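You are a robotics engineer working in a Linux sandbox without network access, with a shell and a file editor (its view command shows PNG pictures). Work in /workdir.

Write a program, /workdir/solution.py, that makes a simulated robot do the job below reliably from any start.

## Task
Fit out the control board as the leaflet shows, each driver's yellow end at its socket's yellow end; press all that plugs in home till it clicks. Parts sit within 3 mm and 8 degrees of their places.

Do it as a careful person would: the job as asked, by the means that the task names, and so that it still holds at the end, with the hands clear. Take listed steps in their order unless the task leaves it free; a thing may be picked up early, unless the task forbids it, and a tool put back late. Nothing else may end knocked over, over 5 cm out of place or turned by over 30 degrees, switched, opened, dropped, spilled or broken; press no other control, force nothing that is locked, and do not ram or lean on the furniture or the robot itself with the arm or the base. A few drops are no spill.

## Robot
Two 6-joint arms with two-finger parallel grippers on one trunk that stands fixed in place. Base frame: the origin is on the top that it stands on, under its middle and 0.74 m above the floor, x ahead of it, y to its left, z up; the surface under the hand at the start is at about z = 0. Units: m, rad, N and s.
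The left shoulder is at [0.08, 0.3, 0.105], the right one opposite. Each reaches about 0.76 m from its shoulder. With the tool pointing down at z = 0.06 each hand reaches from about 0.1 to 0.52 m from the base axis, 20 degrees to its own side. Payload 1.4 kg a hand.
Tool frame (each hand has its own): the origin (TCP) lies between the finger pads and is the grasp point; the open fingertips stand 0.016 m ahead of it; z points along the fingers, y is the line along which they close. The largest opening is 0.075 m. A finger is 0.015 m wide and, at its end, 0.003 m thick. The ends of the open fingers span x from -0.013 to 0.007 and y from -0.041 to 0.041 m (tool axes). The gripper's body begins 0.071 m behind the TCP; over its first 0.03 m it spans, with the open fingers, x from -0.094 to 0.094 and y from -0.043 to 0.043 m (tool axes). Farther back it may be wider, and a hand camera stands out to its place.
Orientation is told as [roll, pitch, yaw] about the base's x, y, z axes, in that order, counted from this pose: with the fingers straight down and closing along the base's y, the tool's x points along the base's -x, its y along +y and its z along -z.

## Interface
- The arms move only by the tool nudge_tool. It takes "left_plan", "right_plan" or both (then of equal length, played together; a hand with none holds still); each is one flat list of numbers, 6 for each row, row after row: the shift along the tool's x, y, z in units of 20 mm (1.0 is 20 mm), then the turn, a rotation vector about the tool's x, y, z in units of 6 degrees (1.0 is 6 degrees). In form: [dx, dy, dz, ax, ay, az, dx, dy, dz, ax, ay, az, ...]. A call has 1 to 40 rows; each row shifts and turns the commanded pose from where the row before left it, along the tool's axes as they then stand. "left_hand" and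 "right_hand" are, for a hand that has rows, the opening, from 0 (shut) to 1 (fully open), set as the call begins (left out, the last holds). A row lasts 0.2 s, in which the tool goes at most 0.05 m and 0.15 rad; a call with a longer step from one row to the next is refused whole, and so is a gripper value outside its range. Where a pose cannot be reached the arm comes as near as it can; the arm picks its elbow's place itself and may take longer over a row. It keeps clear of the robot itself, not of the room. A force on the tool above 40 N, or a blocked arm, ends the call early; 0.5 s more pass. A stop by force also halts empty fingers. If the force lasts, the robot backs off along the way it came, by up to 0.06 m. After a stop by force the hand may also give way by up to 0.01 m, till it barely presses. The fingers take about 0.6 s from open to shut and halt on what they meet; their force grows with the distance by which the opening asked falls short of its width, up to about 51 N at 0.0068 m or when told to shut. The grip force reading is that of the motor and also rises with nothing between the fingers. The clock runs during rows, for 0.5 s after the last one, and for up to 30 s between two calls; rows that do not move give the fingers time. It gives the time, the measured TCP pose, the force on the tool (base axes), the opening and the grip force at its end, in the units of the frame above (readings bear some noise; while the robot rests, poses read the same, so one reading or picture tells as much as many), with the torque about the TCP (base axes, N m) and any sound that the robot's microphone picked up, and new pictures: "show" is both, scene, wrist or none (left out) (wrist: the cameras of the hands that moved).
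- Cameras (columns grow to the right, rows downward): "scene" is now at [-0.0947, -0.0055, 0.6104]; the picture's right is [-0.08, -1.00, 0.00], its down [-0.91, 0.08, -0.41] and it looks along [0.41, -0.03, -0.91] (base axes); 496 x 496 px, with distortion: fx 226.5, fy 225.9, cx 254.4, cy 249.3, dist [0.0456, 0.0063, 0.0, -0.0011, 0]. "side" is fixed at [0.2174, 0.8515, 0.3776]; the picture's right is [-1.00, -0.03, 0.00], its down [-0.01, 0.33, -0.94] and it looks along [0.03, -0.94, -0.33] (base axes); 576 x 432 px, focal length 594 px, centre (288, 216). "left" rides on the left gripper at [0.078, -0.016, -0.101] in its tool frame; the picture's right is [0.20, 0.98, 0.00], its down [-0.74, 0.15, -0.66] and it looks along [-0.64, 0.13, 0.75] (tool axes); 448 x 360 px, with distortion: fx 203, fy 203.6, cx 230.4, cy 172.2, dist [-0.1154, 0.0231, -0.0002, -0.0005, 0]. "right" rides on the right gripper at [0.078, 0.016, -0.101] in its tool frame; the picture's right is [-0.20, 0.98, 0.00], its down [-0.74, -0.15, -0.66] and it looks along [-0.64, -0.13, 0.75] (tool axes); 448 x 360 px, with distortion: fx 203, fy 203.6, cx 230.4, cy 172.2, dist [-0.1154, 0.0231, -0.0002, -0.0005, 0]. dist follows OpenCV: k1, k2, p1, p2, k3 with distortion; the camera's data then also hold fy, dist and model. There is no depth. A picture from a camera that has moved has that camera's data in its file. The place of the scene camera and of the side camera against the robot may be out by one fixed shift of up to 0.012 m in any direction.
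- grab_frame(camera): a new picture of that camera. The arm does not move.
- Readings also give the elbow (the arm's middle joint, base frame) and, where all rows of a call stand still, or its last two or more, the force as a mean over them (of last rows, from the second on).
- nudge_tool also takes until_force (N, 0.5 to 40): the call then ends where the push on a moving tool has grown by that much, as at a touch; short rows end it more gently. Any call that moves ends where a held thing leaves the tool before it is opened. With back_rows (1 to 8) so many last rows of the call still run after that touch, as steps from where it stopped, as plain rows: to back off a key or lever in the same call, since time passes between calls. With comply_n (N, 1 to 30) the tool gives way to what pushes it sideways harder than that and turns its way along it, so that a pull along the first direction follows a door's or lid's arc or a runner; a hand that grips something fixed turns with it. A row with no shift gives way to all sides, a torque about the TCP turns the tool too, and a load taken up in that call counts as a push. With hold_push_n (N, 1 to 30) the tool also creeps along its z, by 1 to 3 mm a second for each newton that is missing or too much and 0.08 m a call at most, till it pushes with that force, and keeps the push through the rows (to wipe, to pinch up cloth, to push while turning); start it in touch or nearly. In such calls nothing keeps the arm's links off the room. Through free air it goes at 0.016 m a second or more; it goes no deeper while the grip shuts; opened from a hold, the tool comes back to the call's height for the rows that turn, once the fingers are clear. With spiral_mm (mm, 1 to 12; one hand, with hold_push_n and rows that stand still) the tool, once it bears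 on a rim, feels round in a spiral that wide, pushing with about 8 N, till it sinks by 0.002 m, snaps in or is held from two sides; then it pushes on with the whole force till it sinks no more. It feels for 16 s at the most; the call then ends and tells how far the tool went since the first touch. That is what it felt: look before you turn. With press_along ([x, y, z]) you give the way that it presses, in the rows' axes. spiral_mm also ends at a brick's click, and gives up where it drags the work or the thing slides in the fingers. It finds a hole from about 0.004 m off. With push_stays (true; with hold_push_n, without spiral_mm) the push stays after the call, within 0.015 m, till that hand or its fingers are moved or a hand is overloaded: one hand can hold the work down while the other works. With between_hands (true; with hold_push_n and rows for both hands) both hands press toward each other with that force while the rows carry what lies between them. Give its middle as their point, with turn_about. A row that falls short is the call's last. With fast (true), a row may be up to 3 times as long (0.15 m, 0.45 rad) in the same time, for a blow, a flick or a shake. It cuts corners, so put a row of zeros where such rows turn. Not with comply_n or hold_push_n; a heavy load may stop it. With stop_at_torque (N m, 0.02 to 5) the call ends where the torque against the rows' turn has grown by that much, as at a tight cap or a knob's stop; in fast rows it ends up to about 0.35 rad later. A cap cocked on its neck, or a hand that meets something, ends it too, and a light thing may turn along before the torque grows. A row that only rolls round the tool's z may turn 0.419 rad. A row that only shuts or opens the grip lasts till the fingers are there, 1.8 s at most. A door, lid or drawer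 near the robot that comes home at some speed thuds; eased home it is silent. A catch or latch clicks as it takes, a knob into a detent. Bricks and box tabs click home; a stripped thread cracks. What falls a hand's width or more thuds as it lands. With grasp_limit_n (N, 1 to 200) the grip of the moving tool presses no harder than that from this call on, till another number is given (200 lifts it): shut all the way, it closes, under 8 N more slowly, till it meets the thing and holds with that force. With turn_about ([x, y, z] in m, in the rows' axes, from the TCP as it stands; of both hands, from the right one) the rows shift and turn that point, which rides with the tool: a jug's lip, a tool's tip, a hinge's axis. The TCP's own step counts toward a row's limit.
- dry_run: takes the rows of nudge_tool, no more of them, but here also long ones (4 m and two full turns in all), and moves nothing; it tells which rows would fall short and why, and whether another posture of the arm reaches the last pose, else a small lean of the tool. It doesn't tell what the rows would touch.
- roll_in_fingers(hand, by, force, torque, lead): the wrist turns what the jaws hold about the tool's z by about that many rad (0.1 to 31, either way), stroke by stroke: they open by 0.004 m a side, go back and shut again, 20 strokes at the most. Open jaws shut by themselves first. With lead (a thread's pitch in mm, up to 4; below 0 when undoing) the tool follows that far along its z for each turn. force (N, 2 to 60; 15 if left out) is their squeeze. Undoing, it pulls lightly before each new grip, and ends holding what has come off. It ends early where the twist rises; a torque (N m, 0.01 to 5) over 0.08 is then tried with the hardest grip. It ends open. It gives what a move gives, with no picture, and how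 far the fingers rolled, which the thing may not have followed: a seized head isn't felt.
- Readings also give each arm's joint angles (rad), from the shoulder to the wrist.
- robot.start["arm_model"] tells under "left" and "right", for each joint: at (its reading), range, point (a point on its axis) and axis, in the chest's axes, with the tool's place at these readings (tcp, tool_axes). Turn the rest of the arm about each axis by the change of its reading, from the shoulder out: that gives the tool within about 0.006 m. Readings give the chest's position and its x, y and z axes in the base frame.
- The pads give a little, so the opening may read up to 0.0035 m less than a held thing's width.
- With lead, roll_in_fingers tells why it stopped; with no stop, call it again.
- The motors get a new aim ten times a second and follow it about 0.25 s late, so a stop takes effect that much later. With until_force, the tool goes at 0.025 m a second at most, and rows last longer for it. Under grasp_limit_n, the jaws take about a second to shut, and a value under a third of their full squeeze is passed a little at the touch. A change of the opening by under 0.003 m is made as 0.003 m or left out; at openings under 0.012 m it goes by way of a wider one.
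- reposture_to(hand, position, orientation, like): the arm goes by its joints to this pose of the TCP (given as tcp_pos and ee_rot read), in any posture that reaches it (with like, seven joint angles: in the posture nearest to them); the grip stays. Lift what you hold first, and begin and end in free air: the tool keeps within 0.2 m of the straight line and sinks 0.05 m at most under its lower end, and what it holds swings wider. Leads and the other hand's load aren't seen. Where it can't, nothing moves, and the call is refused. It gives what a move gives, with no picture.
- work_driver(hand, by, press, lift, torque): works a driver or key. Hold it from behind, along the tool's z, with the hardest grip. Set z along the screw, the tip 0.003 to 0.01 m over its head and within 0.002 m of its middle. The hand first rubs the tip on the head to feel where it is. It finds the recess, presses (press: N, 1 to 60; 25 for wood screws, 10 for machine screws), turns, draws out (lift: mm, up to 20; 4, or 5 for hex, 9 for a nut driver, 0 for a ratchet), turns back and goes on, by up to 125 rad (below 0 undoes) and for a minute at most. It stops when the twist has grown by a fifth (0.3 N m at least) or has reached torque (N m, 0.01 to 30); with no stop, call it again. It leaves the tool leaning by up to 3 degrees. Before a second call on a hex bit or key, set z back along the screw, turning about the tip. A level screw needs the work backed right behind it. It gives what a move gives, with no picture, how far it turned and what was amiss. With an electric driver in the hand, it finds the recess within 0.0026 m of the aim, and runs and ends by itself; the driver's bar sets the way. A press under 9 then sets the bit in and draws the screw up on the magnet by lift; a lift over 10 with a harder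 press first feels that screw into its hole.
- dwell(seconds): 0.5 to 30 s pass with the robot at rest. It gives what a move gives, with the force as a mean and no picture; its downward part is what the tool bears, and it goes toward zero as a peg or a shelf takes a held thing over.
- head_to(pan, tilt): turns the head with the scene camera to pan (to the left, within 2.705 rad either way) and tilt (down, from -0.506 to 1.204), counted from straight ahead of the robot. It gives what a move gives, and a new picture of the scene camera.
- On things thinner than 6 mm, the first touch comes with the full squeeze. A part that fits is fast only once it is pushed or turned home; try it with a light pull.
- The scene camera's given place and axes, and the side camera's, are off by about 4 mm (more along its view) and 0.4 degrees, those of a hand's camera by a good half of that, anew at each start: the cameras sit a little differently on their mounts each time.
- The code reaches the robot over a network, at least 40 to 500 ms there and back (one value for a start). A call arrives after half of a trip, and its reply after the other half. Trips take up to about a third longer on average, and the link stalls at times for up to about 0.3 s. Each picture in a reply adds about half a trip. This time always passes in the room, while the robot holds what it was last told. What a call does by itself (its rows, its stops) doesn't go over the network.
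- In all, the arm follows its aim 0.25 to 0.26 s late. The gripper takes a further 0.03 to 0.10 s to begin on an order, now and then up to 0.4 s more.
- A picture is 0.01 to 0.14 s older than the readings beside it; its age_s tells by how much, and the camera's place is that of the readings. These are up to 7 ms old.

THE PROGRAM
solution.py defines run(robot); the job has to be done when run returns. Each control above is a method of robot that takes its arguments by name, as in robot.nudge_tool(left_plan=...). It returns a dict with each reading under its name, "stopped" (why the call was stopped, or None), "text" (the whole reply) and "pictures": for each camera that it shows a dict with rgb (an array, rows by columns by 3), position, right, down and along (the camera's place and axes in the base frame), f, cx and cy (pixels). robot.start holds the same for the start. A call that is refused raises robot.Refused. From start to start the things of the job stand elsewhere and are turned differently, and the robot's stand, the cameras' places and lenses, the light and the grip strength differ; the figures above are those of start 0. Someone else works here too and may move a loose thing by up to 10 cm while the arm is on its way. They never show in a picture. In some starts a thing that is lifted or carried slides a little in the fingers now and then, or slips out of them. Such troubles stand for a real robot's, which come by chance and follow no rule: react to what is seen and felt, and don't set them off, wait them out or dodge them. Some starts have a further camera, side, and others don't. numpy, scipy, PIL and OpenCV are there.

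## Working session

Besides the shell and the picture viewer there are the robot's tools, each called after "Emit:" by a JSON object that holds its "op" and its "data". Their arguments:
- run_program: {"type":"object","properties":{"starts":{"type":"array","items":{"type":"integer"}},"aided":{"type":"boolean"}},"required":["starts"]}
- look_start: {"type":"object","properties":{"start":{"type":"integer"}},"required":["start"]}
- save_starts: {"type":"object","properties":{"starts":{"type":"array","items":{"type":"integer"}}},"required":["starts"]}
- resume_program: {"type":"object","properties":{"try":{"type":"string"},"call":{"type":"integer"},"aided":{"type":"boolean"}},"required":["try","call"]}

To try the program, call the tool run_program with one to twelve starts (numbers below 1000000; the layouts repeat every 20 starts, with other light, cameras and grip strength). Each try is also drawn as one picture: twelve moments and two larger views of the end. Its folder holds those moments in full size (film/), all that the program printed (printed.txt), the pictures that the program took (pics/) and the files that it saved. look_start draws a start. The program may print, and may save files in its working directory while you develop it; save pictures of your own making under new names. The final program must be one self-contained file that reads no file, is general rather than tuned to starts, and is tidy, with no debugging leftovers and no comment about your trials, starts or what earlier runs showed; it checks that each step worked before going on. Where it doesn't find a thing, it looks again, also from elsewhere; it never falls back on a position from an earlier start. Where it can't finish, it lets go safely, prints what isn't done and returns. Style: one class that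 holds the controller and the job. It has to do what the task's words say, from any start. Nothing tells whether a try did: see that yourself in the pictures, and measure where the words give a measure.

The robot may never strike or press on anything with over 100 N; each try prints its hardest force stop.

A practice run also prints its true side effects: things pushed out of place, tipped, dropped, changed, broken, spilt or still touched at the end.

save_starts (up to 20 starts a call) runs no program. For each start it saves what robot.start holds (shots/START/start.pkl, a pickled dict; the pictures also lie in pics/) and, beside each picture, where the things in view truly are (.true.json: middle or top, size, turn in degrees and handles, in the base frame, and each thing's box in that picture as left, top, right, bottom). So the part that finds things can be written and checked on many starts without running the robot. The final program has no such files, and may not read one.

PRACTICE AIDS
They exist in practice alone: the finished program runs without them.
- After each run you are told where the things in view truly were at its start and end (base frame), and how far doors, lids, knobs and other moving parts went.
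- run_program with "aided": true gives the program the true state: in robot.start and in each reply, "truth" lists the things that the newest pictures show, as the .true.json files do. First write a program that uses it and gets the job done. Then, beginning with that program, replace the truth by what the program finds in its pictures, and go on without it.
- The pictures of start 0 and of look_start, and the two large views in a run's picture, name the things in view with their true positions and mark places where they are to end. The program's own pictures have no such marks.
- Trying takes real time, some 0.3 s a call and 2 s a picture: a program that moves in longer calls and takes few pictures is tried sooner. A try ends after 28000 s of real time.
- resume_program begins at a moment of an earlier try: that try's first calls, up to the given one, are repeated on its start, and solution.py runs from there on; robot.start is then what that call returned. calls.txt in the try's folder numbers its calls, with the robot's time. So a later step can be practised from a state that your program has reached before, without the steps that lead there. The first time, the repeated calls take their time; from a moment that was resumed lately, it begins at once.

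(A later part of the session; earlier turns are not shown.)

```bash
cd /workdir; sed -n 1350,1760p built.py
```

```text
    def route(self, hand, goal, margin=0.022):
        """Postures that lead to the goal clear of everything, found on a lazily checked random roadmap."""
        walls, ends = self.walls(hand), np.array([self.q[hand], goal])
        end_room, end_tools = self.room(hand, ends, walls), self.links(hand, ends)[:, -1]

        def clear(q):
            corners = carry(self.links(hand, q)[:, -1], [TIP, (0.09, 0, -0.1), (-0.09, 0, -0.1)])
            away = norm(corners[:, None] - carry(end_tools, [TIP, (0.09, 0, -0.1), (-0.09, 0, -0.1)])).max(-1)
            return self.room(hand, q, walls) > np.minimum(margin, (end_room - 0.002 + 0.15 * away).min(1))

        if clear(self.leg(hand, *ends, 0.012, 0.07)).all():
            return ends
        backed = [shifted(M, way * far) for M in end_tools for far in (0.03, 0.07)
                  for way in (Z_AXIS, -M[:3, 2], unit(Z_AXIS - M[:3, 2] + 1e-3))]
        backed, reach = self.joints(hand, np.array(backed))
        for spread in (0.35, 0.7):
            nodes = ends[0] + self.rng.random((120, 1)) * (ends[1] - ends[0]) + spread * self.rng.normal(size=(120, 6))
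            nodes = np.r_[backed[reach > 0.03], np.clip(nodes, JOINT_LOW + 0.1, JOINT_HIGH - 0.1)]
            nodes = np.r_[ends, nodes[clear(nodes)][:60]]
            cost, checked = norm((nodes[:, None] - nodes) * JOINT_WEIGHTS) + 0.1, set()
            for _ in range(150):
                way = cheapest_way(cost)
                if way is None:
                    break
                for a, b in sorted(set(zip(way, way[1:])) - checked):
                    if not clear(self.leg(hand, nodes[a], nodes[b], 0.012, 0.07)).all():
                        cost[a, b] = cost[b, a] = np.inf
                        break
                    checked.add((a, b))
                else:
                    return nodes[way]
        return None

    def travel(self, hand, goal, postures=None):
        """Goes to a posture by a clear way."""
        for _ in range(2):
            postures = self.route(hand, goal) if postures is None else postures
            if postures is None:
                raise Setback(f'the {hand} hand finds no clear way')
            path = np.concatenate([self.leg(hand, a, b) for a, b in zip(postures, postures[1:])])
            stopped, postures = self.follow(hand, path), None
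            if stopped:
                raise Setback(f'the {hand} hand was stopped: {stopped}')
            if norm(rows_for(tool_at(hand, np.array([self.q[hand], goal])))[0]) < 1:
                return
        raise Setback(f'the {hand} hand falls short of its goal')

    def rest(self, hand):
        """Takes a hand to its resting posture; if its way is barred, the other hand goes to rest first."""
        if norm(self.q[hand] - REST[hand]) > 0.2:
            postures = self.route(hand, REST[hand])
            if postures is None:
                self.travel(OTHER[hand], REST[OTHER[hand]])
            self.travel(hand, REST[hand], postures)

    def slide(self, hand, M, step=0.015, **options):
        """Moves the tool straight to a pose."""
        q, _ = self.joints(hand, straight(self.tool(hand), M, step))
        return self.follow(hand, q, **options)

    def ease(self, hand):
        """Takes the push off a hand, and first off the other if this one backs it."""
        if self.backer and self.backer.hand == hand:
            self.ease(OTHER[hand])
            self.backer = None
        if hand in self.aims:
            step, turn = (0.01, 0.04) if self.backer else (0.02, 0.08)
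            self.exert(hand, self.leg(hand, self.aims[hand], self.q[hand], step, turn))
            self.aims.pop(hand, None)

    def settle(self, hand, M, within=0.0005, tries=4):
        """Moves the tool straight to a pose and makes up for what its soft joints leave; tells how far off it ends."""
        miss, owed = gap(M, self.tool(hand), M[:3, 3]), np.zeros(6)
        for _ in range(tries):
            if norm(miss[:3]) + 0.02 * norm(miss[3:]) < within:
                break
            stopped = self.slide(hand, M)
            if stopped:
                raise Setback(f'the {hand} hand was stopped: {stopped}')
            miss = gap(M, self.tool(hand), M[:3, 3])
            owed = miss + owed * (miss[:3] @ owed[:3] > 0)
            if 0.0035 < norm(miss[:3]) < 0.7 * norm(owed[:3]) > 0.007:  # Something holds it off.
                self.aims[hand] = self.joints(hand, twist(owed, M[:3, 3]) @ self.tool(hand))[0]
                self.ease(hand)
                break
        return norm(miss[:3])

    def back_off(self, hand):
        """Takes the push off a hand and draws it away from what it is close to."""
        self.ease(hand)
        M, part, walls = self.tool(hand), self.held(hand), self.walls(hand)
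        if self.room(hand, self.q[hand], walls) < 0.01:
            ways = unit([Z_AXIS, -M[:3, 2], Z_AXIS - 0.99 * M[:3, 2], self.where(part)[:3, 2] if part else Z_AXIS])
            paths = shifted(M, ways[:, None] * np.linspace(0.003, 0.03, 8)[:, None])
            q, reach = self.joints(hand, paths)
            self.slide(hand, paths[np.argmax(self.room(hand, q, walls).sum(1) - (reach.min(1) < 0)), -1])

    def rolled(self, directions):
        """Rotations whose z axes are these directions, each rolled by a random angle."""
        return facing(directions) @ spin(Z_AXIS, self.rng.uniform(-np.pi, np.pi, len(directions)))

    def showing(self, hand, q, part):
        """The share of a part that a hand's camera would see from a posture."""
        view, lens = Record(name=hand, q={**self.q, hand: q}, opening=self.opening), self.lens[hand]
        X = inv(self.camera(view)) @ self.where(part)
        window = window_of(lens, carry(X, part.shape.verts), 1)
        seen, whole = ((render(lens, window, part.shape, X, others)[0] > 1).sum()
                       for others in (self.others(view, part), ()))
        return seen / (whole + 1)

    def viewpoint(self, hand, spot, near, far, cost, target=None, top=-0.6, count=4000):
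        """Goes to a posture whose camera sees the spot; cost rates the directions and distances it is seen from."""
        side, distance = unit(self.rng.normal(size=(count, 3))), self.rng.uniform(near, far, count)
        ray = np.c_[self.rng.uniform(-0.5, 0.5, count), self.rng.uniform(top, -0.25, count), np.ones(count)]
        R = self.rolled(-side) @ np.swapaxes(facing(ray), 1, 2)
        q, reach = self.joints(hand, pose(R, spot + side * distance[:, None]) @ inv(self.mount(hand, self.state)))
        total = cost(side, distance) + 0.25 * norm((q - self.q[hand]) * JOINT_WEIGHTS)
        order = [k for k in np.argsort(total) if reach[k] > 0.08 and np.isfinite(total[k])]
        walls, screens = self.walls(hand), self.walls(hand, [target])
        for first in range(0, len(order), 25):
            some = np.array(order[first:first + 25])
            along = np.geomspace(0.01 if target else 0.18 * distance[some], distance[some], 24).T
            sight = spot + side[some, None] * along[..., None]
            free = some[(self.room(hand, q[some], walls) > 0.02) & (clearance(screens, sight) > 0.002)]
            for k in [k for k in free[:8] if not target or self.showing(hand, q[k], target) > 0.35][:2]:
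                postures = self.route(hand, q[k])
                if postures is not None:
                    self.travel(hand, q[k], postures)
                    return side[k]
        raise Setback(f'the {hand} camera cannot see the spot')

    # ------------------------------------------------------------ looking round

    def snap(self, name):
        """A new picture from a camera at rest."""
        if name == 'scene':
            return self.view_of(name, self.robot.grab_frame(camera=name)['pictures'][name])
        return self.view_of(name, self.nudge(name, show='wrist')['pictures'][name])

    def plan(self, views, height, paints, grounds=GROUNDS):
        return plan_of([(view, self.camera(view)) for view in views], height, paints, grounds)

    def find_board(self, view):
        """Searches a whole picture for the control board; tells whether it was found."""
        paints, before = ['pcb', 'black', 'yellow', 'case'], (self.board.X, self.cov.copy())
        plan = self.plan([self.masked(view, things=[self.leaflet])], 0.046, paints)
        for _, X in plan_search(plan, self.board.shape, paints, np.arange(60) * np.pi / 30)[:4]:
            self.place(self.board, X, ON_TABLE)
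            if self.sight_large(self.board, view):
                return True
        self.board.X, self.cov = before
        return False

    def sight_board(self, view):
        """Measures the control board in a picture; if it has been moved, it is found anew and the step is given up."""
        seen = self.sight_large(self.board, view)
        if seen is False:
            before = carry(self.board.X, self.board.shape.marks)
            scene = view if view.name == 'scene' else self.snap('scene')
            if not self.sight_large(self.board, scene) and (self.find_board(scene) or self.find_board(view)):
                if norm(carry(self.board.X, self.board.shape.marks) - before).max() > 0.004:
                    self.trying = None
                    raise Setback('the control board has been moved')
        return seen

    def find_leaflet(self, view):
        plan = np.clip(3 * self.plan([self.masked(view, self.leaflet)], 0, ['paper'], GROUNDS[:3]), -1, 1)
        plan[PLAN_X < self.board.X[0, 3] + 0.06] = 0
        yaws = np.radians(np.arange(-20, 21, 2))
        found = plan_search(np.concatenate([plan, -plan], -1), LEAFLET_FOOT, ['paper', 'wood'], yaws)
        self.place(self.leaflet, shifted(found[0][1], -0.008 * X_AXIS), 0)

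    def from_above(self, hand, spot):
        """A picture of a spot on the table from well above."""
        self.viewpoint(hand, np.array([*spot, 0.035]), 0.22, 0.32, lambda side, far: 4 * (1 - side[:, 2]) + 3 * far)
        return self.snap(hand)

    def overview(self, hand):
        """Pictures that cover a hand's side of the table; the arm is calibrated on the control board meanwhile."""
        views = [self.from_above(hand, self.board.X[:2, 3])]
        self.sight_board(views[0])
        for x, out in ((0.2, 0.17), (0.42, 0.2), (0.42, 0.38), (0.22, 0.38)):
            views.append(self.from_above(hand, self.rng.normal((x, self.board.X[1, 3] + SIDE[hand] * out), 0.01)))
            self.sight_large(self.board, views[-1])
        return [self.masked(view, things=[self.board, self.leaflet]) for view in views]

    def find_tray(self, hand, views):
        """Finds a parts board by its pink holders."""
        tray = self.trays[hand]
        grounds = [PAINT[name] for name in ('wood', 'grain', 'paper', 'orange', 'scarlet')]
        plan = self.plan(views, 0.018, ['pink', 'ply'], grounds)
        plan[..., 0] = 4 * np.maximum(plan[..., 0] - np.maximum(plan[..., 1], 0), -0.2)
        plan[..., 1] = 0.3 * np.clip(plan[..., 1], -0.3, 0.3)
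        plan[SIDE[hand] * (PLAN_Y - self.board.X[1, 3]) < 0] = 0
        X = plan_search(plan, tray.shape, ['pink', 'ply'], np.radians(np.arange(-120, -59, 2)))[0][1]
        if tray.X is not None and norm(carry(X, tray.shape.marks) - carry(tray.X, tray.shape.marks)).max() > 0.025:
            self.forget_loose()
        self.place(tray, X, ON_TABLE)

    def forget_loose(self):
        for part in self.parts:
            if part.holder is None:
                part.X = None

    def fence_in(self, tall, spots=()):
        """Keeps the arms over the table, above a height while it is unknown what stands there, and off some spots."""
        y = self.board.X[1, 3] / MM
        walls = [block((-300, 900), (y - 900, y - 640), (0, 900)), block((-300, 900), (y + 640, y + 900), (0, 900))]
        walls += [block(span(spot[0] / MM, 28), span(spot[1] / MM, 28), (0, 45)) for spot in spots]
        self.fences = [(solid(walls + [block((130, 800), (-900, 900), (-10, tall / MM))]), np.eye(4))]

    def first_look(self):
        """Sets the cameras' colours and finds the control board and the leaflet; tells whether it could."""
        for name in ('scene', *HANDS):
            self.balance(name, self.robot.start['pictures'][name])
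        scene = self.view_of('scene', self.robot.start['pictures']['scene'])
        for pan, tilt in ((0, 1.0), (0.3, 1.1), (-0.3, 1.1), (0, 1.15)):
            if self.find_board(scene):
                self.find_leaflet(scene)
                return True
            scene = self.view_of('scene', self.robot.head_to(pan=pan, tilt=tilt)['pictures']['scene'])
        return False

    def survey(self):
        """Pictures of the whole table, in which the parts boards are found."""
        self.fence_in(0.065)
        for hand in HANDS:
            self.rest(hand)
        sweep = [self.masked(self.snap('scene'), things=[self.board, self.leaflet])]
        for hand in HANDS:
            views = self.overview(hand)
            mean = dict(self.reply['pictures'][hand], rgb=np.mean([view.rgb for view in views], 0) / self.gains[hand])
            self.sight_fingers(self.view_of(hand, mean))
            self.find_tray(hand, views + sweep[:1])
            for view in views:
                self.sight_large(self.trays[hand], view)
            sweep += views
            self.rest(hand)
        self.fence_in(0)
        return sweep

    # ------------------------------------------------------------ finding the parts

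    def aboard(self, spot):
        """Whether a spot lies over the control board."""
        return bool((abs(carry(inv(self.board.X), spot)[:2]) < (0.125, 0.085)).all())

    def known(self, aboard):
        """The things whose place is known, but for those on which parts are looked for."""
        return [t for t in self.things if t.X is not None and t not in [*self.trays.values()] + [self.board] * aboard]

    def marked(self, view, aboard):
        """The view with the signs of unknown parts on the table, or on the control board."""
        signs = np.clip(evidence(view.rgb, list(SIGNS), BOARD_BEDS if aboard else BEDS) - 0.5, 0, 1)
        uncovered = self.masked(view, things=self.known(aboard)).open
        view.signs = (signs * np.array([*SIGNS.values()], F32)).max(-1) * uncovered
        return view

    def shot(self, view, spot, thing=None, radius=0.028):
        into = inv(self.camera(view))
        seen = carry(into, spot)
        return Record(view=view, into=into, others=self.others(view, thing), grain=seen[2] / view.lens.f / MM,
                      grounds=[*grounds_round(view, seen, radius), PAINT['pink']])

    def centred(self, views, spot):
        """The middle of what all pictures show near a spot."""
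        steps = np.arange(-0.03, 0.031, 0.003)
        heights = steps + 0.031 + 0.04 * self.aboard(spot)
        grid = np.stack(np.meshgrid(spot[0] + steps, spot[1] + steps, heights), -1).reshape(len(steps), -1, 3)
        mass = 1
        for view in views:
            px = pixels(view.lens, carry(inv(self.camera(view)), grid)).astype(F32)
            mass = mass * (0.02 + cv2.remap(blur(np.minimum(view.signs, 0.7), 1), px, None, cv2.INTER_LINEAR))
        for _ in range(6):
            weight = mass * np.exp(-(norm(grid - spot) / 0.02) ** 2)
            spot = np.tensordot(weight, grid) / weight.sum()
        return spot

    def worth(self, shots, shape, poses, reach=0):
        """The evidence for a shape in mm2 a picture, and the poses shifted to where it is best."""
        total, moved = 0, []
        for shot, X in zip(shots, poses):
            Y, value, _ = merit(shot.view, shape, shot.into @ X, shot.others, shot.grounds, reach)
            total += value * shot.grain ** 2
            moved.append(inv(shot.into) @ Y)
        return total / len(shots), moved

    def placed(self, shots, shape, X):
        """An idea of what lies where: a turned shape, shifted onto the pictures."""
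        value, poses = self.worth(shots, shape, [X] * len(shots), 5)
        middles = carry(np.array(poses), shape.middle)
        rays = unit(middles - [inv(shot.into)[:3, 3] for shot in shots])
        across = 1.02 * np.eye(3) - rays[:, :, None] * rays[:, None]
        middle = np.linalg.solve(across.sum(0), np.einsum('nij,nj->i', across, middles))
        return Record(value=value * len(shots) + 150 * lying(shape, X), shape=shape,
                      X=shifted(poses[0], middle - middles[0]))

    def refined(self, shots, idea, softs=(1.2,) * 4 + (0.5,) * 3 + (0,) * 4, flat=False):
        """An idea fitted closely, and rated by its colours, its edges and how flat it lies."""
        shape, X, edges = idea.shape, idea.X, 0
        if flat:
            up = X[:3, :3] @ shape.ups[np.argmax(shape.ups @ X[2, :3])]
            X = twist(np.r_[0, 0, 0, np.cross(up, Z_AXIS)], carry(X, shape.middle)) @ X
        X, poses = align_all(shots, shape, X, softs, 0.002 if flat else 0.4)
        for shot, Y in zip(shots, poses):
            middle = carry(shot.into @ Y, shape.middle)
            fit = compare(shot.view, shape, shot.into @ Y, shot.others, middle, 0)
            edges += fit.edges * shot.grain if fit else 0
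        colour = self.worth(shots, shape, poses)[0]
        return Record(value=colour * len(shots) + 0.4 * edges + 150 * lying(shape, X), shape=shape, X=X)

    def recognise(self, views, spot, shapes):
        """What lies at the spot, and by how much that idea beats any other."""
        spot = self.centred(views, spot)
        shots = [self.shot(view, spot) for view in views]
        ideas = [self.placed(shots, shape, inv(shot.into) @ X) for shape in shapes for shot in shots[-2:]
                 for X in guesses(shot.view, shape, carry(shot.into, spot), shot.grounds, shot.into[:3, 2], 3)]
        ideas = distinct([self.refined(shots, idea) for idea in distinct(ideas)[:5]])
        best = ideas[0]
        turned = [self.placed(shots, shape, best.X @ twist(np.r_[0, 0, 0, turn], shape.core))
                  for shape in shapes if shape.kind == best.shape.kind for turn in QUARTER_TURNS]
        ideas = distinct(ideas + [self.refined(shots, idea) for idea in distinct(turned)[:7] if not alike(idea, best)])
        ideas = distinct(ideas + [self.refined(shots, ideas[0], [0.5] * 3 + [0] * 7, flat) for flat in (False, True)])
        ideas[0].lead = ideas[0].value - max([0] + [idea.value for idea in ideas[1:]])
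        return ideas[0]

    def floors(self, *more):
        return joined([walls_of(TABLE, np.eye(4))] + [walls_of(t.shape, t.X) for t in (*self.trays.values(), *more)])

    def lay(self, part, X):
        """Takes a part to lie at a pose, at the height at which it rests on what is under it."""
        shape, lifts = part.shape, np.arange(-0.003, 0.007, 0.00025)
        if shape.kind == 'stick' and X[2, 1] < 0:
            X = X @ HALF_TURN
        middle, points = carry(X, shape.middle), carry(X, shape.skin[(shape.skin[:, 2] >= 0) | (X[2, 2] < 0.9)])
        points = middle + (points - middle) * (1 if shape.kind == 'bridge' else [0.7, 0.7, 1])
        clear = clearance(self.floors(self.board), points + lifts[:, None, None] * Z_AXIS) > -0.0001
        rests = clear[-1] and not clear[0]
        cov = scatter([0.002, 0.002, 0.0007 if rests else 0.002],
                      np.array([0.04, 0.04, 0.06]) * min(1, 0.04 / shape.radius))
        self.place(part, shifted(X, rests * lifts[clear.argmax()] * Z_AXIS), cov)

    def forget(self, part):
        """Gives up the estimate of a part; the search for it will begin where it was."""
        self.hints.append(self.middle(part))
        part.X = part.holder = None

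    def find_bridge(self, bridge, views):
        """Finds the bridge, however it lies, in pictures from above."""
        shape, paints = bridge.shape, ['grey', 'black']
        plan = self.plan(views, 0.033, paints, BEDS) * self.area()[..., None]
        found = [plan_search(plan, shape, paints, np.arange(45) * np.pi / 22.5, spin(X_AXIS, roll))[0][1]
                 for roll in np.arange(5) * np.pi / 4]
        shots = [Record(view=view, into=inv(self.camera(view)), others=self.others(view, bridge), grounds=BEDS, grain=1)
                 for view in views]
        shots = sorted(shots, key=lambda shot: -self.worth([shot], shape, found[:1], 10)[0])[:3]
        softs = [3] * 5 + [1.5] * 5 + [0.5] * 5
        ideas = [self.refined(shots, self.placed(shots, shape, shifted(X, 0.004 * Z_AXIS)), softs) for X in found]
        best = max(ideas, key=lambda idea: idea.value)
        if best.value > 1000:
            self.lay(bridge, best.X)

    def area(self):
        """The cells of the plan where parts may lie."""
        return (PLAN_X > 0.125) & (PLAN_X < 0.64) & (abs(PLAN_Y - self.board.X[1, 3]) < 0.56)

    def blobs(self, views, aboard):
        """Spots on the table, or on the control board, where the pictures show something unknown, clearest first."""
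        maps, strength, height = [self.marked(view, aboard).signs for view in views], 0, 0
        for level in (0.047, 0.057, 0.07) if aboard else (0.005, 0.015, 0.025, 0.04):
            total, weight = 0, 0.5
            for view, signs in zip(views, maps):
                px, shown = plan_pixels(view, self.camera(view), level)
                total, weight = total + cv2.remap(signs, px, None, cv2.INTER_LINEAR) * shown, weight + shown
            mean = blur((total / weight).astype(F32), 1.3) * self.area()
            height, strength = np.where(mean > strength, level, height), np.maximum(mean, strength)
        peaks = np.flatnonzero((strength == cv2.dilate(strength, np.ones((9, 9), np.uint8))) & (strength > 0.05))
        peaks = peaks[np.argsort(-strength.flat[peaks])]
        spots = np.c_[PLAN_X.flat[peaks], PLAN_Y.flat[peaks], height.flat[peaks]]
        return [spot for spot in spots if self.aboard(spot) == aboard and self.vacant(spot)]

    def vacant(self, spot):
        """Whether a spot lies clear of all that is known."""
        known = joined([walls_of(t.shape, self.where(t)) for t in self.known(self.aboard(spot))])
        return clearance(known, spot + np.outer([0, 0.008], Z_AXIS)) > 0.008

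    def identify(self, spot):
        """Looks at a spot from several sides till it is clear which of the missing parts lies there, and how."""
        hand, aboard, views, sides, idea = HANDS[int(spot[1] < 0)], self.aboard(spot), [], [], None
        missing = {id(part.shape): part for part in self.parts if part.X is None and part.shape.kind != 'bridge'}

        def cost(side, far):
            if not sides:
                return 1.5 * (1 - side[:, 2]) + 8 * far
            alike_side = np.maximum((side @ np.array(sides).T).max(1) - 0.55, 0)
            total = 3 * alike_side + 4 * np.maximum(0.5 - side[:, 2], 0) + 8 * far
            return total - (abs(side @ idea.X[:3, 0]) if idea else 0)

        self.rest(OTHER[hand])
        while len(views) < 4 and len(sides) < len(views) + 2:
            sides.append(self.viewpoint(hand, spot, 0.11, 0.19, cost))
            view = self.snap(hand)
            for thing in (self.board, self.trays[hand]):
                self.sight_large(thing, view)
            seen = carry(inv(self.camera(self.marked(view, aboard))), spot)
            near = crop(view.signs, window_of(view.lens, seen[None], 0.022 * view.lens.f / seen[2]))
            if near.sum() * (seen[2] / view.lens.f / MM) ** 2 < 25:  # Nothing is there, or glare washes it out.
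                continue
            views.append(view)
            if len(views) > 1:
                idea = self.recognise(views, spot, [part.shape for part in missing.values()])
```

```bash
cd /workdir; sed -n 1760,2130p built.py
```

```text
                idea = self.recognise(views, spot, [part.shape for part in missing.values()])
                if idea.value < 90 * len(views):
                    return
                spot = carry(idea.X, idea.shape.middle)
                if idea.lead > 120 and idea.value > 200 * len(views):
                    break
        if idea and idea.value > 120 * len(views):
            self.lay(missing[id(idea.shape)], idea.X)

    def examine(self, spots):
        """Identifies what lies at these spots, as long as parts are missing."""
        while spots and any(part.X is None for part in self.parts[:-1]):
            spot = spots.pop(0)
            self.fence_in(0, [other for other in spots[:12] if norm(other - spot) > 0.03])
            with suppress(Setback):
                self.identify(spot)
            spots = [other for other in spots if self.vacant(other)]
        self.fence_in(0)

    def find_parts(self, shape):
        """Looks for the parts whose place is not known, till one more of this shape is found."""
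        def missing():
            return sum(part.X is None and part.shape is shape for part in self.parts)

        before, hints, self.hints = missing(), self.hints, []
        self.examine([spot for spot in hints if spot[2] < 0.04 + 0.05 * self.aboard(spot)])
        if missing() < before:
            return
        views, bridge = self.survey(), self.parts[-1]
        if bridge.X is None:
            self.find_bridge(bridge, views)
        self.examine(self.blobs(views, False)[:24])
        if missing() >= before:
            self.examine(self.blobs(views, True)[:4])
        if missing() >= before:
            self.forget_loose()
            raise Setback(f'the {shape.colour} {shape.kind} is not found')

    # ------------------------------------------------------------ choosing how to hold a part

    def grasps(self, shape):
        if shape.grasps is None:
            shape.grasps = grasps_of(shape)
        return shape.grasps

    def rough_grasps(self, part, count=3000):
        """Ways to pinch a lying part across its middle, whichever faces or edges the fingers meet."""
        X, middle = self.where(part), self.middle(part)
        yaw, pitch, lean = self.rng.uniform(-1, 1, (3, count))
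        R = spin(Z_AXIS, np.pi * yaw) @ spin(Y_AXIS, pitch) @ spin(X_AXIS, 0.4 * lean ** 3) @ DOWN
        points = carry(X, part.shape.verts) - middle
        across, depth = R[:, :, 1] @ points.T, self.rng.uniform(0.2, 0.9, count) * points[:, 2].min()
        tips = middle + R[:, :, 1] * (across.max(1) + across.min(1))[:, None] / 2 + depth[:, None] * Z_AXIS
        width = np.ptp(across, axis=1)
        cost = 30 * width + 50 * depth + abs(lean) ** 3
        rough = Record(G=inv(X) @ pose(R, tips - R @ TIP), width=width, give=width, contact=0 * tips,
                       firm=cost + 3, cost=cost)
        return some(rough, width < 0.06)

    def beam(self, grasps, count):
        """Cheap grasps of many sorts."""
        return some(grasps, np.argsort(grasps.cost + 0.6 * grasps.luck)[:count])

    def distrust(self, hand, grasps):
        """The cost of grasps that are like those with which a hand has lately failed."""
        cost = np.zeros(len(grasps.G))
        for G in [G for failed, G in self.shunned if failed == hand]:
            apart, turned = norm(carry(grasps.G, TIP) - carry(G, TIP)), norm(norm(grasps.G[:, :3, :3] - G[:3, :3]))
            cost += 0.4 + 2 * np.exp(-(apart / 0.006) ** 2 - (turned / 0.6) ** 2)
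        return cost

    def workable(self, hand, grasps, X, lift, lean, walls, spare=0.0008):
        """The grasps that a hand can reach and leave at a part's pose and carry off by a lift, with their cost."""
        M = X @ grasps.G
        q, reach = self.joints(hand, np.array([M, backed(M, 0.035), shifted(M, lift)]))
        tilt = np.arccos(np.clip(-M[:, 2, 2], -1, 1))
        keep = (reach[0] > 0.06) & (reach.min(0) > -0.04) & (tilt < lean)
        cost = tilt ** 2 + pinch_cost(reach.min(0), 0.25) + 2 * (reach.min(0) < 0.06) + self.distrust(hand, grasps)
        grasps, q, M = some(grasps, keep, cost[keep]), q[0, keep], M[keep]
        grasps.q = q
        if not keep.any():
            return grasps
        opening = wide_of(grasps.width)[:, None, None]
        room = self.room(hand, q, walls, opening, False, 0.006)
        aside = self.room(hand, self.joints(hand, shifted(M, 0.004 * Z_AXIS))[0], walls, opening, False, 0.006)
        keep, cost = room > -0.0015, 0.7 * pinch_cost(aside, 0.004) + (0.4 + 200 * spare) * pinch_cost(room, spare)
        return some(grasps, keep, cost[keep])

    def lift_of(self, part):
        """The move that takes a part off the table or out of a socket."""
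        return 0.025 * self.where(part)[:3, 2] if part.holder == 'board' else 0.04 * Z_AXIS

    def picks(self, hand, part, grasps=None):
        grasps = grasps or self.grasps(part.shape)
        return self.workable(hand, grasps, self.where(part), self.lift_of(part), 1.0, self.walls(None, [part]))

    def fittings(self, hand, part, step, grasps):
        """The grasps with which a hand can plug a part in, each with its seat in the board's frame."""
        found, walls = [], self.walls(None, [part])
        for twin in step.shape.twins:
            X = self.board.X @ step.seat @ twin
            lift = (step.shape.plug + 0.02) * unit(X[:3, 2] + Z_AXIS)
            fits = self.workable(hand, grasps, X, lift, 0.75, walls, 0.006)
            aim = strain(hand, fits.q, X[:3, 3], -18 * X[:3, 2])
            fits.cost += 0.6 * fits.cost + 60 * norm(fits.contact[:, :2])
            fits.cost += 1.5 * norm(aim) + 3 * (joint_room(fits.q + aim) < 0.03)
            if step.shape.kind == 'stick' and len(fits.q):
                fits.cost += 0.5 * (fits.G[:, 2, 0] > 0)  # The hand would shade it from its camera.
                fits.cost += min(self.backing(OTHER[hand], step.seat, fits.q[fits.cost.argmin()]).cost, 7)
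            fits.seat = np.broadcast_to(step.seat @ twin, fits.G.shape)
            found.append(vars(fits))
        return Record(**{key: np.concatenate([fits[key] for fits in found]) for key in found[0]})

    def pass_costs(self, giver, given, taken):
        """For each pair of grasps: the cost of passing the part from the one to the other."""
        rel = inv(given.G)[:, None] @ taken.G
        cost, balls = np.full(rel.shape[:2], np.inf), self.close_balls[OTHER[giver]]
        planes, corners = walls_of(hand_shape(giver, 0, SLACK), np.eye(4))
        pairs = np.argwhere(rel[..., 2, 2] < 0.35)
        for a, b in (chunk.T for chunk in np.array_split(pairs, len(pairs) // 200 + 1) if len(chunk)):
            openings = np.array([taken.width[b] - 0.001, wide_of(taken.width[b])])
            points = carry(rel[a, b], balls.points + balls.sides * openings[..., None, None])
            body = clearance((planes[12:], corners[12:]), points[1][:, balls.radii > 0], 0.004, 0.01)
            points[..., 1] = abs(points[..., 1]) - given.width[a, None] / 2
            room = np.minimum(body, clearance((planes[6:12], corners[6:12]), points, balls.radii, 0.006).min(0))
            awkward = 1 + 2.5 * pinch_cost(room, 0.005) + 3 * np.maximum(rel[a, b, 2, 2], 0)
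            cost[a, b] = np.where(room > 0.0005, awkward, np.inf)
        return cost

    def best_plan(self, part, step):
        """The cheapest chain of (hand, grasp) that takes a part from where it is to its seat, and its cost."""
        every, plans = self.grasps(part.shape), []
        ends = {hand: self.beam(self.fittings(hand, part, step, every), 120) for hand in HANDS}
        if part.holder in HANDS:
            starts = {part.holder: self.as_held(part)}
        else:
            starts = {hand: self.picks(hand, part) for hand in HANDS}
        for passes in range(3):
            for hand, first in starts.items():
                if 1.5 * passes + cheapest(first) >= min([np.inf] + [plan.cost for plan in plans]):
                    continue
                hands = [(hand, OTHER[hand])[k % 2] for k in range(passes + 1)]
                between = self.beam(some(every, slice(None), self.distrust(OTHER[hand], every)), 200)
                layers = [self.beam(first, 120), between][:passes] + [ends[hands[-1]]] if passes else [
                    self.fittings(hand, part, step, first)]
                if not len(layers[-1].cost):
                    continue
                total, back = layers[0].cost, []
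                for giver, given, taken in zip(hands, layers, layers[1:]):
                    sums = total[:, None] + self.pass_costs(giver, given, taken) + taken.cost
                    total, back = sums.min(0), [sums.argmin(0)] + back
                chosen = [total.argmin()]
                for links in back:
                    chosen.insert(0, links[chosen[0]])
                chain = [some(*pair) for pair in zip(layers, chosen)]
                plans.append(Record(cost=total.min(), hands=hands, grasps=chain))
        return min(plans, key=lambda plan: plan.cost, default=Record(cost=np.inf))

    def as_held(self, part):
        return Record(G=inv(part.X)[None], width=part.grasp.width[None], contact=part.grasp.contact[None],
                      cost=np.array([part.grasp.firm]), luck=np.zeros(1))

    # ------------------------------------------------------------ taking and passing a part

    def fit_part(self, part, view, belief, wide):
        """The best fit of a part within the belief, or within the wide one if that is clearly better."""
        shape, others, held = part.shape, self.others(view, part), part.holder in HANDS
        grounds = [*BEDS, PAINT['pcb']]
        if shape.kind != 'bridge':
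            grounds = grounds_round(view, belief.pivot, 1.5 * shape.radius)
        X, _, area = merit(view, shape, belief.X, others, grounds, 12)
        if area < (450 if shape.kind in PLAIN else 80):
            return None
        if shape.kind in PLAIN:
            fits = [trace(view, shape, others, prior, self.rng) for prior in [belief] + [wide] * 2 * int(area > 800)]
        else:
            fits = [align(view, shape, belief.X, others, belief, SOFTS[1:])]
            fits += [align(view, shape, start, others, wide, SOFTS) for start in (belief.X, X)]
        for fit in filter(None, fits):
            colour, fit.near = merit(view, shape, fit.X, others, grounds)[1] / area, fit is fits[0]
            if shape.kind in PLAIN:
                fit.value = fit.score + (0.05 + 8 / fit.length + 0.4 * held) * fit.near
                fit.there = fit.score + 2 * max(colour, 0) > 2.1 or held
            else:
                edges = fit.edges / area
                fit.value = colour + edges + (0.1 + 40 / area) * fit.near
                fit.there = max(colour + 0.5 * edges, edges + 0.3 * held) > 0.2 - 0.5 * fit.near
        return max(filter(None, fits), key=lambda fit: (fit.there, fit.value), default=None)

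    def sight_part(self, part, view):
        """Measures a part in a picture; tells whether it is there, or None if the picture cannot show it."""
        belief, size = self.belief(part, view), part.shape.radius / MM
        own, slip = belief.J[:, part.cells], SLIPS[part.holder]
        wide = Record(X=belief.X, pivot=belief.pivot, cov=belief.cov + own @ slip @ own.T)
        fit = self.fit_part(part, view, belief, wide)
        if fit is None:
            return None
        # A part's outline tells little of its distance and of how it leans toward the camera.
        lean = 2.2 if part.shape.kind in PLAIN else 0.8
        doubt = scatter([1e-4, 1e-4, norm(belief.pivot) / size], np.array([lean, lean, 0.15]) / size,
                        facing(belief.pivot))
        fit.pull, fit.info = (np.linalg.solve(np.eye(6) + fit.info @ doubt, term) for term in (fit.pull, fit.info))
        miss = gap(fit.X, belief.X, belief.pivot)
        odds = support(fit, miss, wide.cov) - support(fit, miss, belief.cov)
        if fit.there:
            self.loosen(part, slip * (not fit.near and odds > (-1 if part.shape.kind in PLAIN else 4)))
            self.fuse(part, view, fit, belief.pivot)
        return bool(fit.there)

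    def look(self, hand, part):
        """Measures the boards and a part with a hand's camera; tells whether control board and part were seen."""
        view = self.snap(hand)
        board = self.sight_board(view)
        for tray in self.trays.values():
            self.sight_large(tray, view)
        seen = Record(view=view, board=board, part=self.sight_part(part, view))
        return seen

    def watch(self, part):
        """Brings the free hand's camera to see a held part from another side; tells whether it could."""
        hand, spot, axis = OTHER[part.holder], self.where(part)[:3, 3], self.where(part)[:3, 2] * [1, 1, 0]
        own = unit(carry(self.tool(part.holder), self.mounts[part.holder][:3, 3]) - spot)

        def cost(side, far):
            behind = np.maximum(side @ axis, 0) * (part.shape.kind == 'stick')
            return 3 * ((side @ own) ** 2 + (side[:, 2] - 0.45) ** 2 + behind) + 10 * far

        try:
            self.viewpoint(hand, spot, 0.11, 0.3, cost, part, -0.72, 12000)
        except Setback:
            return False
        return True

    def approach(self, hand, M, away):
        """Goes to a pose that lies off M by a move, or by as much of it as the arm can reach."""
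        q, reach = self.joints(hand, shifted(M, np.linspace(0, 1, 8)[:, None] * away))
        if reach[0] < 0:
            raise Setback(f'the {hand} hand cannot reach there')
        self.travel(hand, q[np.cumprod(reach[1:] > 0.03).sum()])

    def fingers(self, hand, opening):
        self.nudge(hand, STILL, opening)

    def withdraw(self, hand, width, distance):
        """Opens the fingers and draws them back; the robot may halt once as the thing leaves them."""
        self.fingers(hand, wide_of(width))
        M = backed(self.tool(hand), distance)
        if self.slide(hand, M):
            self.slide(hand, M)

    def check_grasp(self, hand, part, grasp):
        """Gives up a grasp that no longer suits the part as it is now seen; else tells how much room it leaves."""
        q, reach = self.joints(hand, self.where(part) @ grasp.G)
        openings = np.array([grasp.width, wide_of(grasp.width)])[:, None, None]
        room = self.room(hand, q, self.walls(hand, [part]), openings, False).min()
        if reach < 0.01 or room < (-0.0005 if part.holder in HANDS else -0.0035):
            raise Setback(f'the {hand} hand has no room to take the {part.name}')
        return room

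    def take(self, hand, part, grasp):
        """Brings open fingers round a part, looking at it on the way, and shuts them."""
        self.trying = hand, grasp.G
        depth = min(TIP[2] - carry(inv(grasp.G), part.shape.verts)[:, 2].min(), 0.025)
        self.fingers(hand, wide_of(grasp.width))
        M = backed(self.where(part) @ grasp.G, depth + 0.004)
        self.approach(hand, M, -0.026 * M[:3, 2])
        for back in (depth + 0.004, depth + 0.004, 0):
            if self.look(hand, part).part is False and part.holder not in HANDS:
                self.forget(part)
                raise Setback(f'the {part.name} is not where it was')
            tight = self.check_grasp(hand, part, grasp) < 0.004 and part.holder not in HANDS
            self.settle(hand, backed(self.where(part) @ grasp.G, back))
        off = gap(inv(self.tool(hand)) @ self.where(part), inv(grasp.G), np.zeros(3))
        if norm(off[:3] * ([0.8, 0.8, 0.45] if tight else 1)) > 0.003:
            raise Setback(f'the {hand} hand is held off the {part.name}')
        self.fingers(hand, 0)
        if not -grasp.give < self.opening[hand] - grasp.width < 0.002 or self.opening[hand] < 0.0004:
            self.fingers(hand, wide_of(grasp.width))
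            self.back_off(hand)
            if part.holder not in HANDS:
                self.forget(part)
            raise Setback(f'the {hand} hand has missed the {part.name}')
        off *= [1, 0, 0.5, 0, 1, 0]  # The fingers centre the part, and may have been stopped by what it lies on.
        self.place(part, twist(off, np.zeros(3)) @ inv(grasp.G), IN_FINGERS + np.diag(off * off), hand)
        part.grasp = grasp

    def wedged(self, part, view):
        """Whether a picture shows that the radio card has taken its holder along."""
        X, others = inv(self.camera(view)) @ self.where(part), self.others(view, things=[part])
        _, pink, area = merit(view, CARD_HOLDER, X, others, BEDS[:3], 2)
        return pink > area + 50

    def pick(self, hand, part, grasp):
        self.rest(OTHER[hand])
        lift = self.lift_of(part)
        self.take(hand, part, grasp)
        M = self.tool(hand)
        self.settle(hand, shifted(M, lift), tries=1)
        view = self.look(hand, part).view
        if part.shape.kind == 'radio' and self.wedged(part, view):
            self.settle(hand, M, tries=2)
            self.let_go(part, None)
            raise Setback(f'the {part.name} is wedged in its holder')

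    def meeting(self, part, grasp, count=20000):
        """A posture for the hand that holds a part, in which the other can take it."""
        giver, taker = part.holder, OTHER[part.holder]
        turns = self.rolled(self.rng.normal(size=(count, 3)))
        M = pose(turns, self.rng.uniform((0.2, -0.12, 0.12), (0.38, 0.12, 0.27), (count, 3)))
        N = M @ part.X @ grasp.G
        keep = (joints_for(giver, M)[1] > 0.1) & (joints_for(taker, N)[1] > 0.1)
        (a, reach_a), (b, reach_b) = (self.joints(hand, np.array([T[keep], backed(T[keep], 0.055)]))
                                      for hand, T in ((giver, M), (taker, N)))
        cost = 3 * pinch_cost(np.minimum(reach_a, reach_b).min(0), 0.35)
        cost += 0.2 * norm((a[0] - self.q[giver]) * JOINT_WEIGHTS) + 3 * M[keep, 2, 3]
        walls = self.walls(None)
        for k in np.argsort(cost)[:600]:
            if min(self.room(giver, a[:, k], walls).min(), self.room(taker, b[:, k], walls).min()) < 0.025:
                continue
            arms = [self.arm_shapes(hand, Record(q={hand: q[0, k]}, opening=self.opening))[:-1]
                    for hand, q in ((giver, a), (taker, b))]
            if all(self.room(hand, q[:, k], joined([walls_of(*link) for link in arm])).min() > 0.025
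                   for hand, q, arm in zip((taker, giver), (b, a), arms)):
                return a[0, k]
        raise Setback('the hands find no place to meet')

    def pass_on(self, part, grasp):
        giver, taker, width = part.holder, OTHER[part.holder], part.grasp.width
        self.trying = taker, grasp.G
        self.rest(taker)
        self.travel(giver, self.meeting(part, grasp))
        self.look(giver, part)
        if self.watch(part):
            self.look(taker, part)
        self.check_grasp(taker, part, grasp)
        self.take(taker, part, grasp)
        self.withdraw(giver, width, 0.045)
        for hand in (taker, giver):
            self.look(hand, part)
        self.rest(giver)

    def set_down(self, part, count=4000):
        """Lays a held part on a free spot of the table or of a parts board."""
        hand, shape = part.holder, part.shape
        R = self.rolled(0.4 * self.rng.normal(size=(count, 3)) - Z_AXIS)
        X = pose(R @ part.X[:3, :3])
        spots = np.c_[self.rng.uniform((0.17, -0.4), (0.45, 0.4), (count, 2)), self.rng.choice([0, 0.009], count)]
        points, own = carry(X, shape.verts), carry(X @ inv(part.X), hand_shape(hand, wide_of(part.grasp.width)).verts)
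        drop = np.maximum(points[..., 2].min(1) - own[..., 2].min(1), 0) + 0.002
        X = shifted(X, spots - np.c_[points.mean(1)[:, :2], points[..., 2].min(1) - drop])
        M = X @ inv(part.X)
        q, reach = self.joints(hand, np.array([M, backed(M, 0.035), shifted(M, 0.04 * Z_AXIS)]))
        flat = (X[:, 2, :3] @ shape.ups.T).max(1)
        cost = pinch_cost(reach.min(0), 0.3) + 3 * norm(spots - (0.3, 0, 0)) + 200 * drop - 3 * flat
        walls, floors = self.walls(None), self.floors()
        free = (reach.min(0) > 0.06) & (clearance(walls, spots[:, None] + 0.004 * Z_AXIS) > 0.003)
        for k in [k for k in np.argsort(cost) if free[k]][:600]:
            patch = np.c_[carry(X[k], shape.skin)[:, :2], np.full(len(shape.skin), spots[k, 2])]
            around = (patch + 0.012 * np.array([X_AXIS, -X_AXIS, Y_AXIS, -Y_AXIS])[:, None]).reshape(-1, 3)
            if (clearance(walls, around + 0.004 * Z_AXIS) > 0 > clearance(floors, patch[:, None] - 0.002 * Z_AXIS).max()
                    and self.room(hand, q[:, k], walls, wide_of(part.grasp.width), False).min() > 0.001):
                self.rest(OTHER[hand])
                self.travel(hand, q[2, k])
                self.settle(hand, M[k], 0.001)
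                self.let_go(part, None)
                self.forget(part)
                self.shunned.clear()
                return
        raise Setback(f'there is no free spot for the {part.name}')

    def shift(self, part):
```

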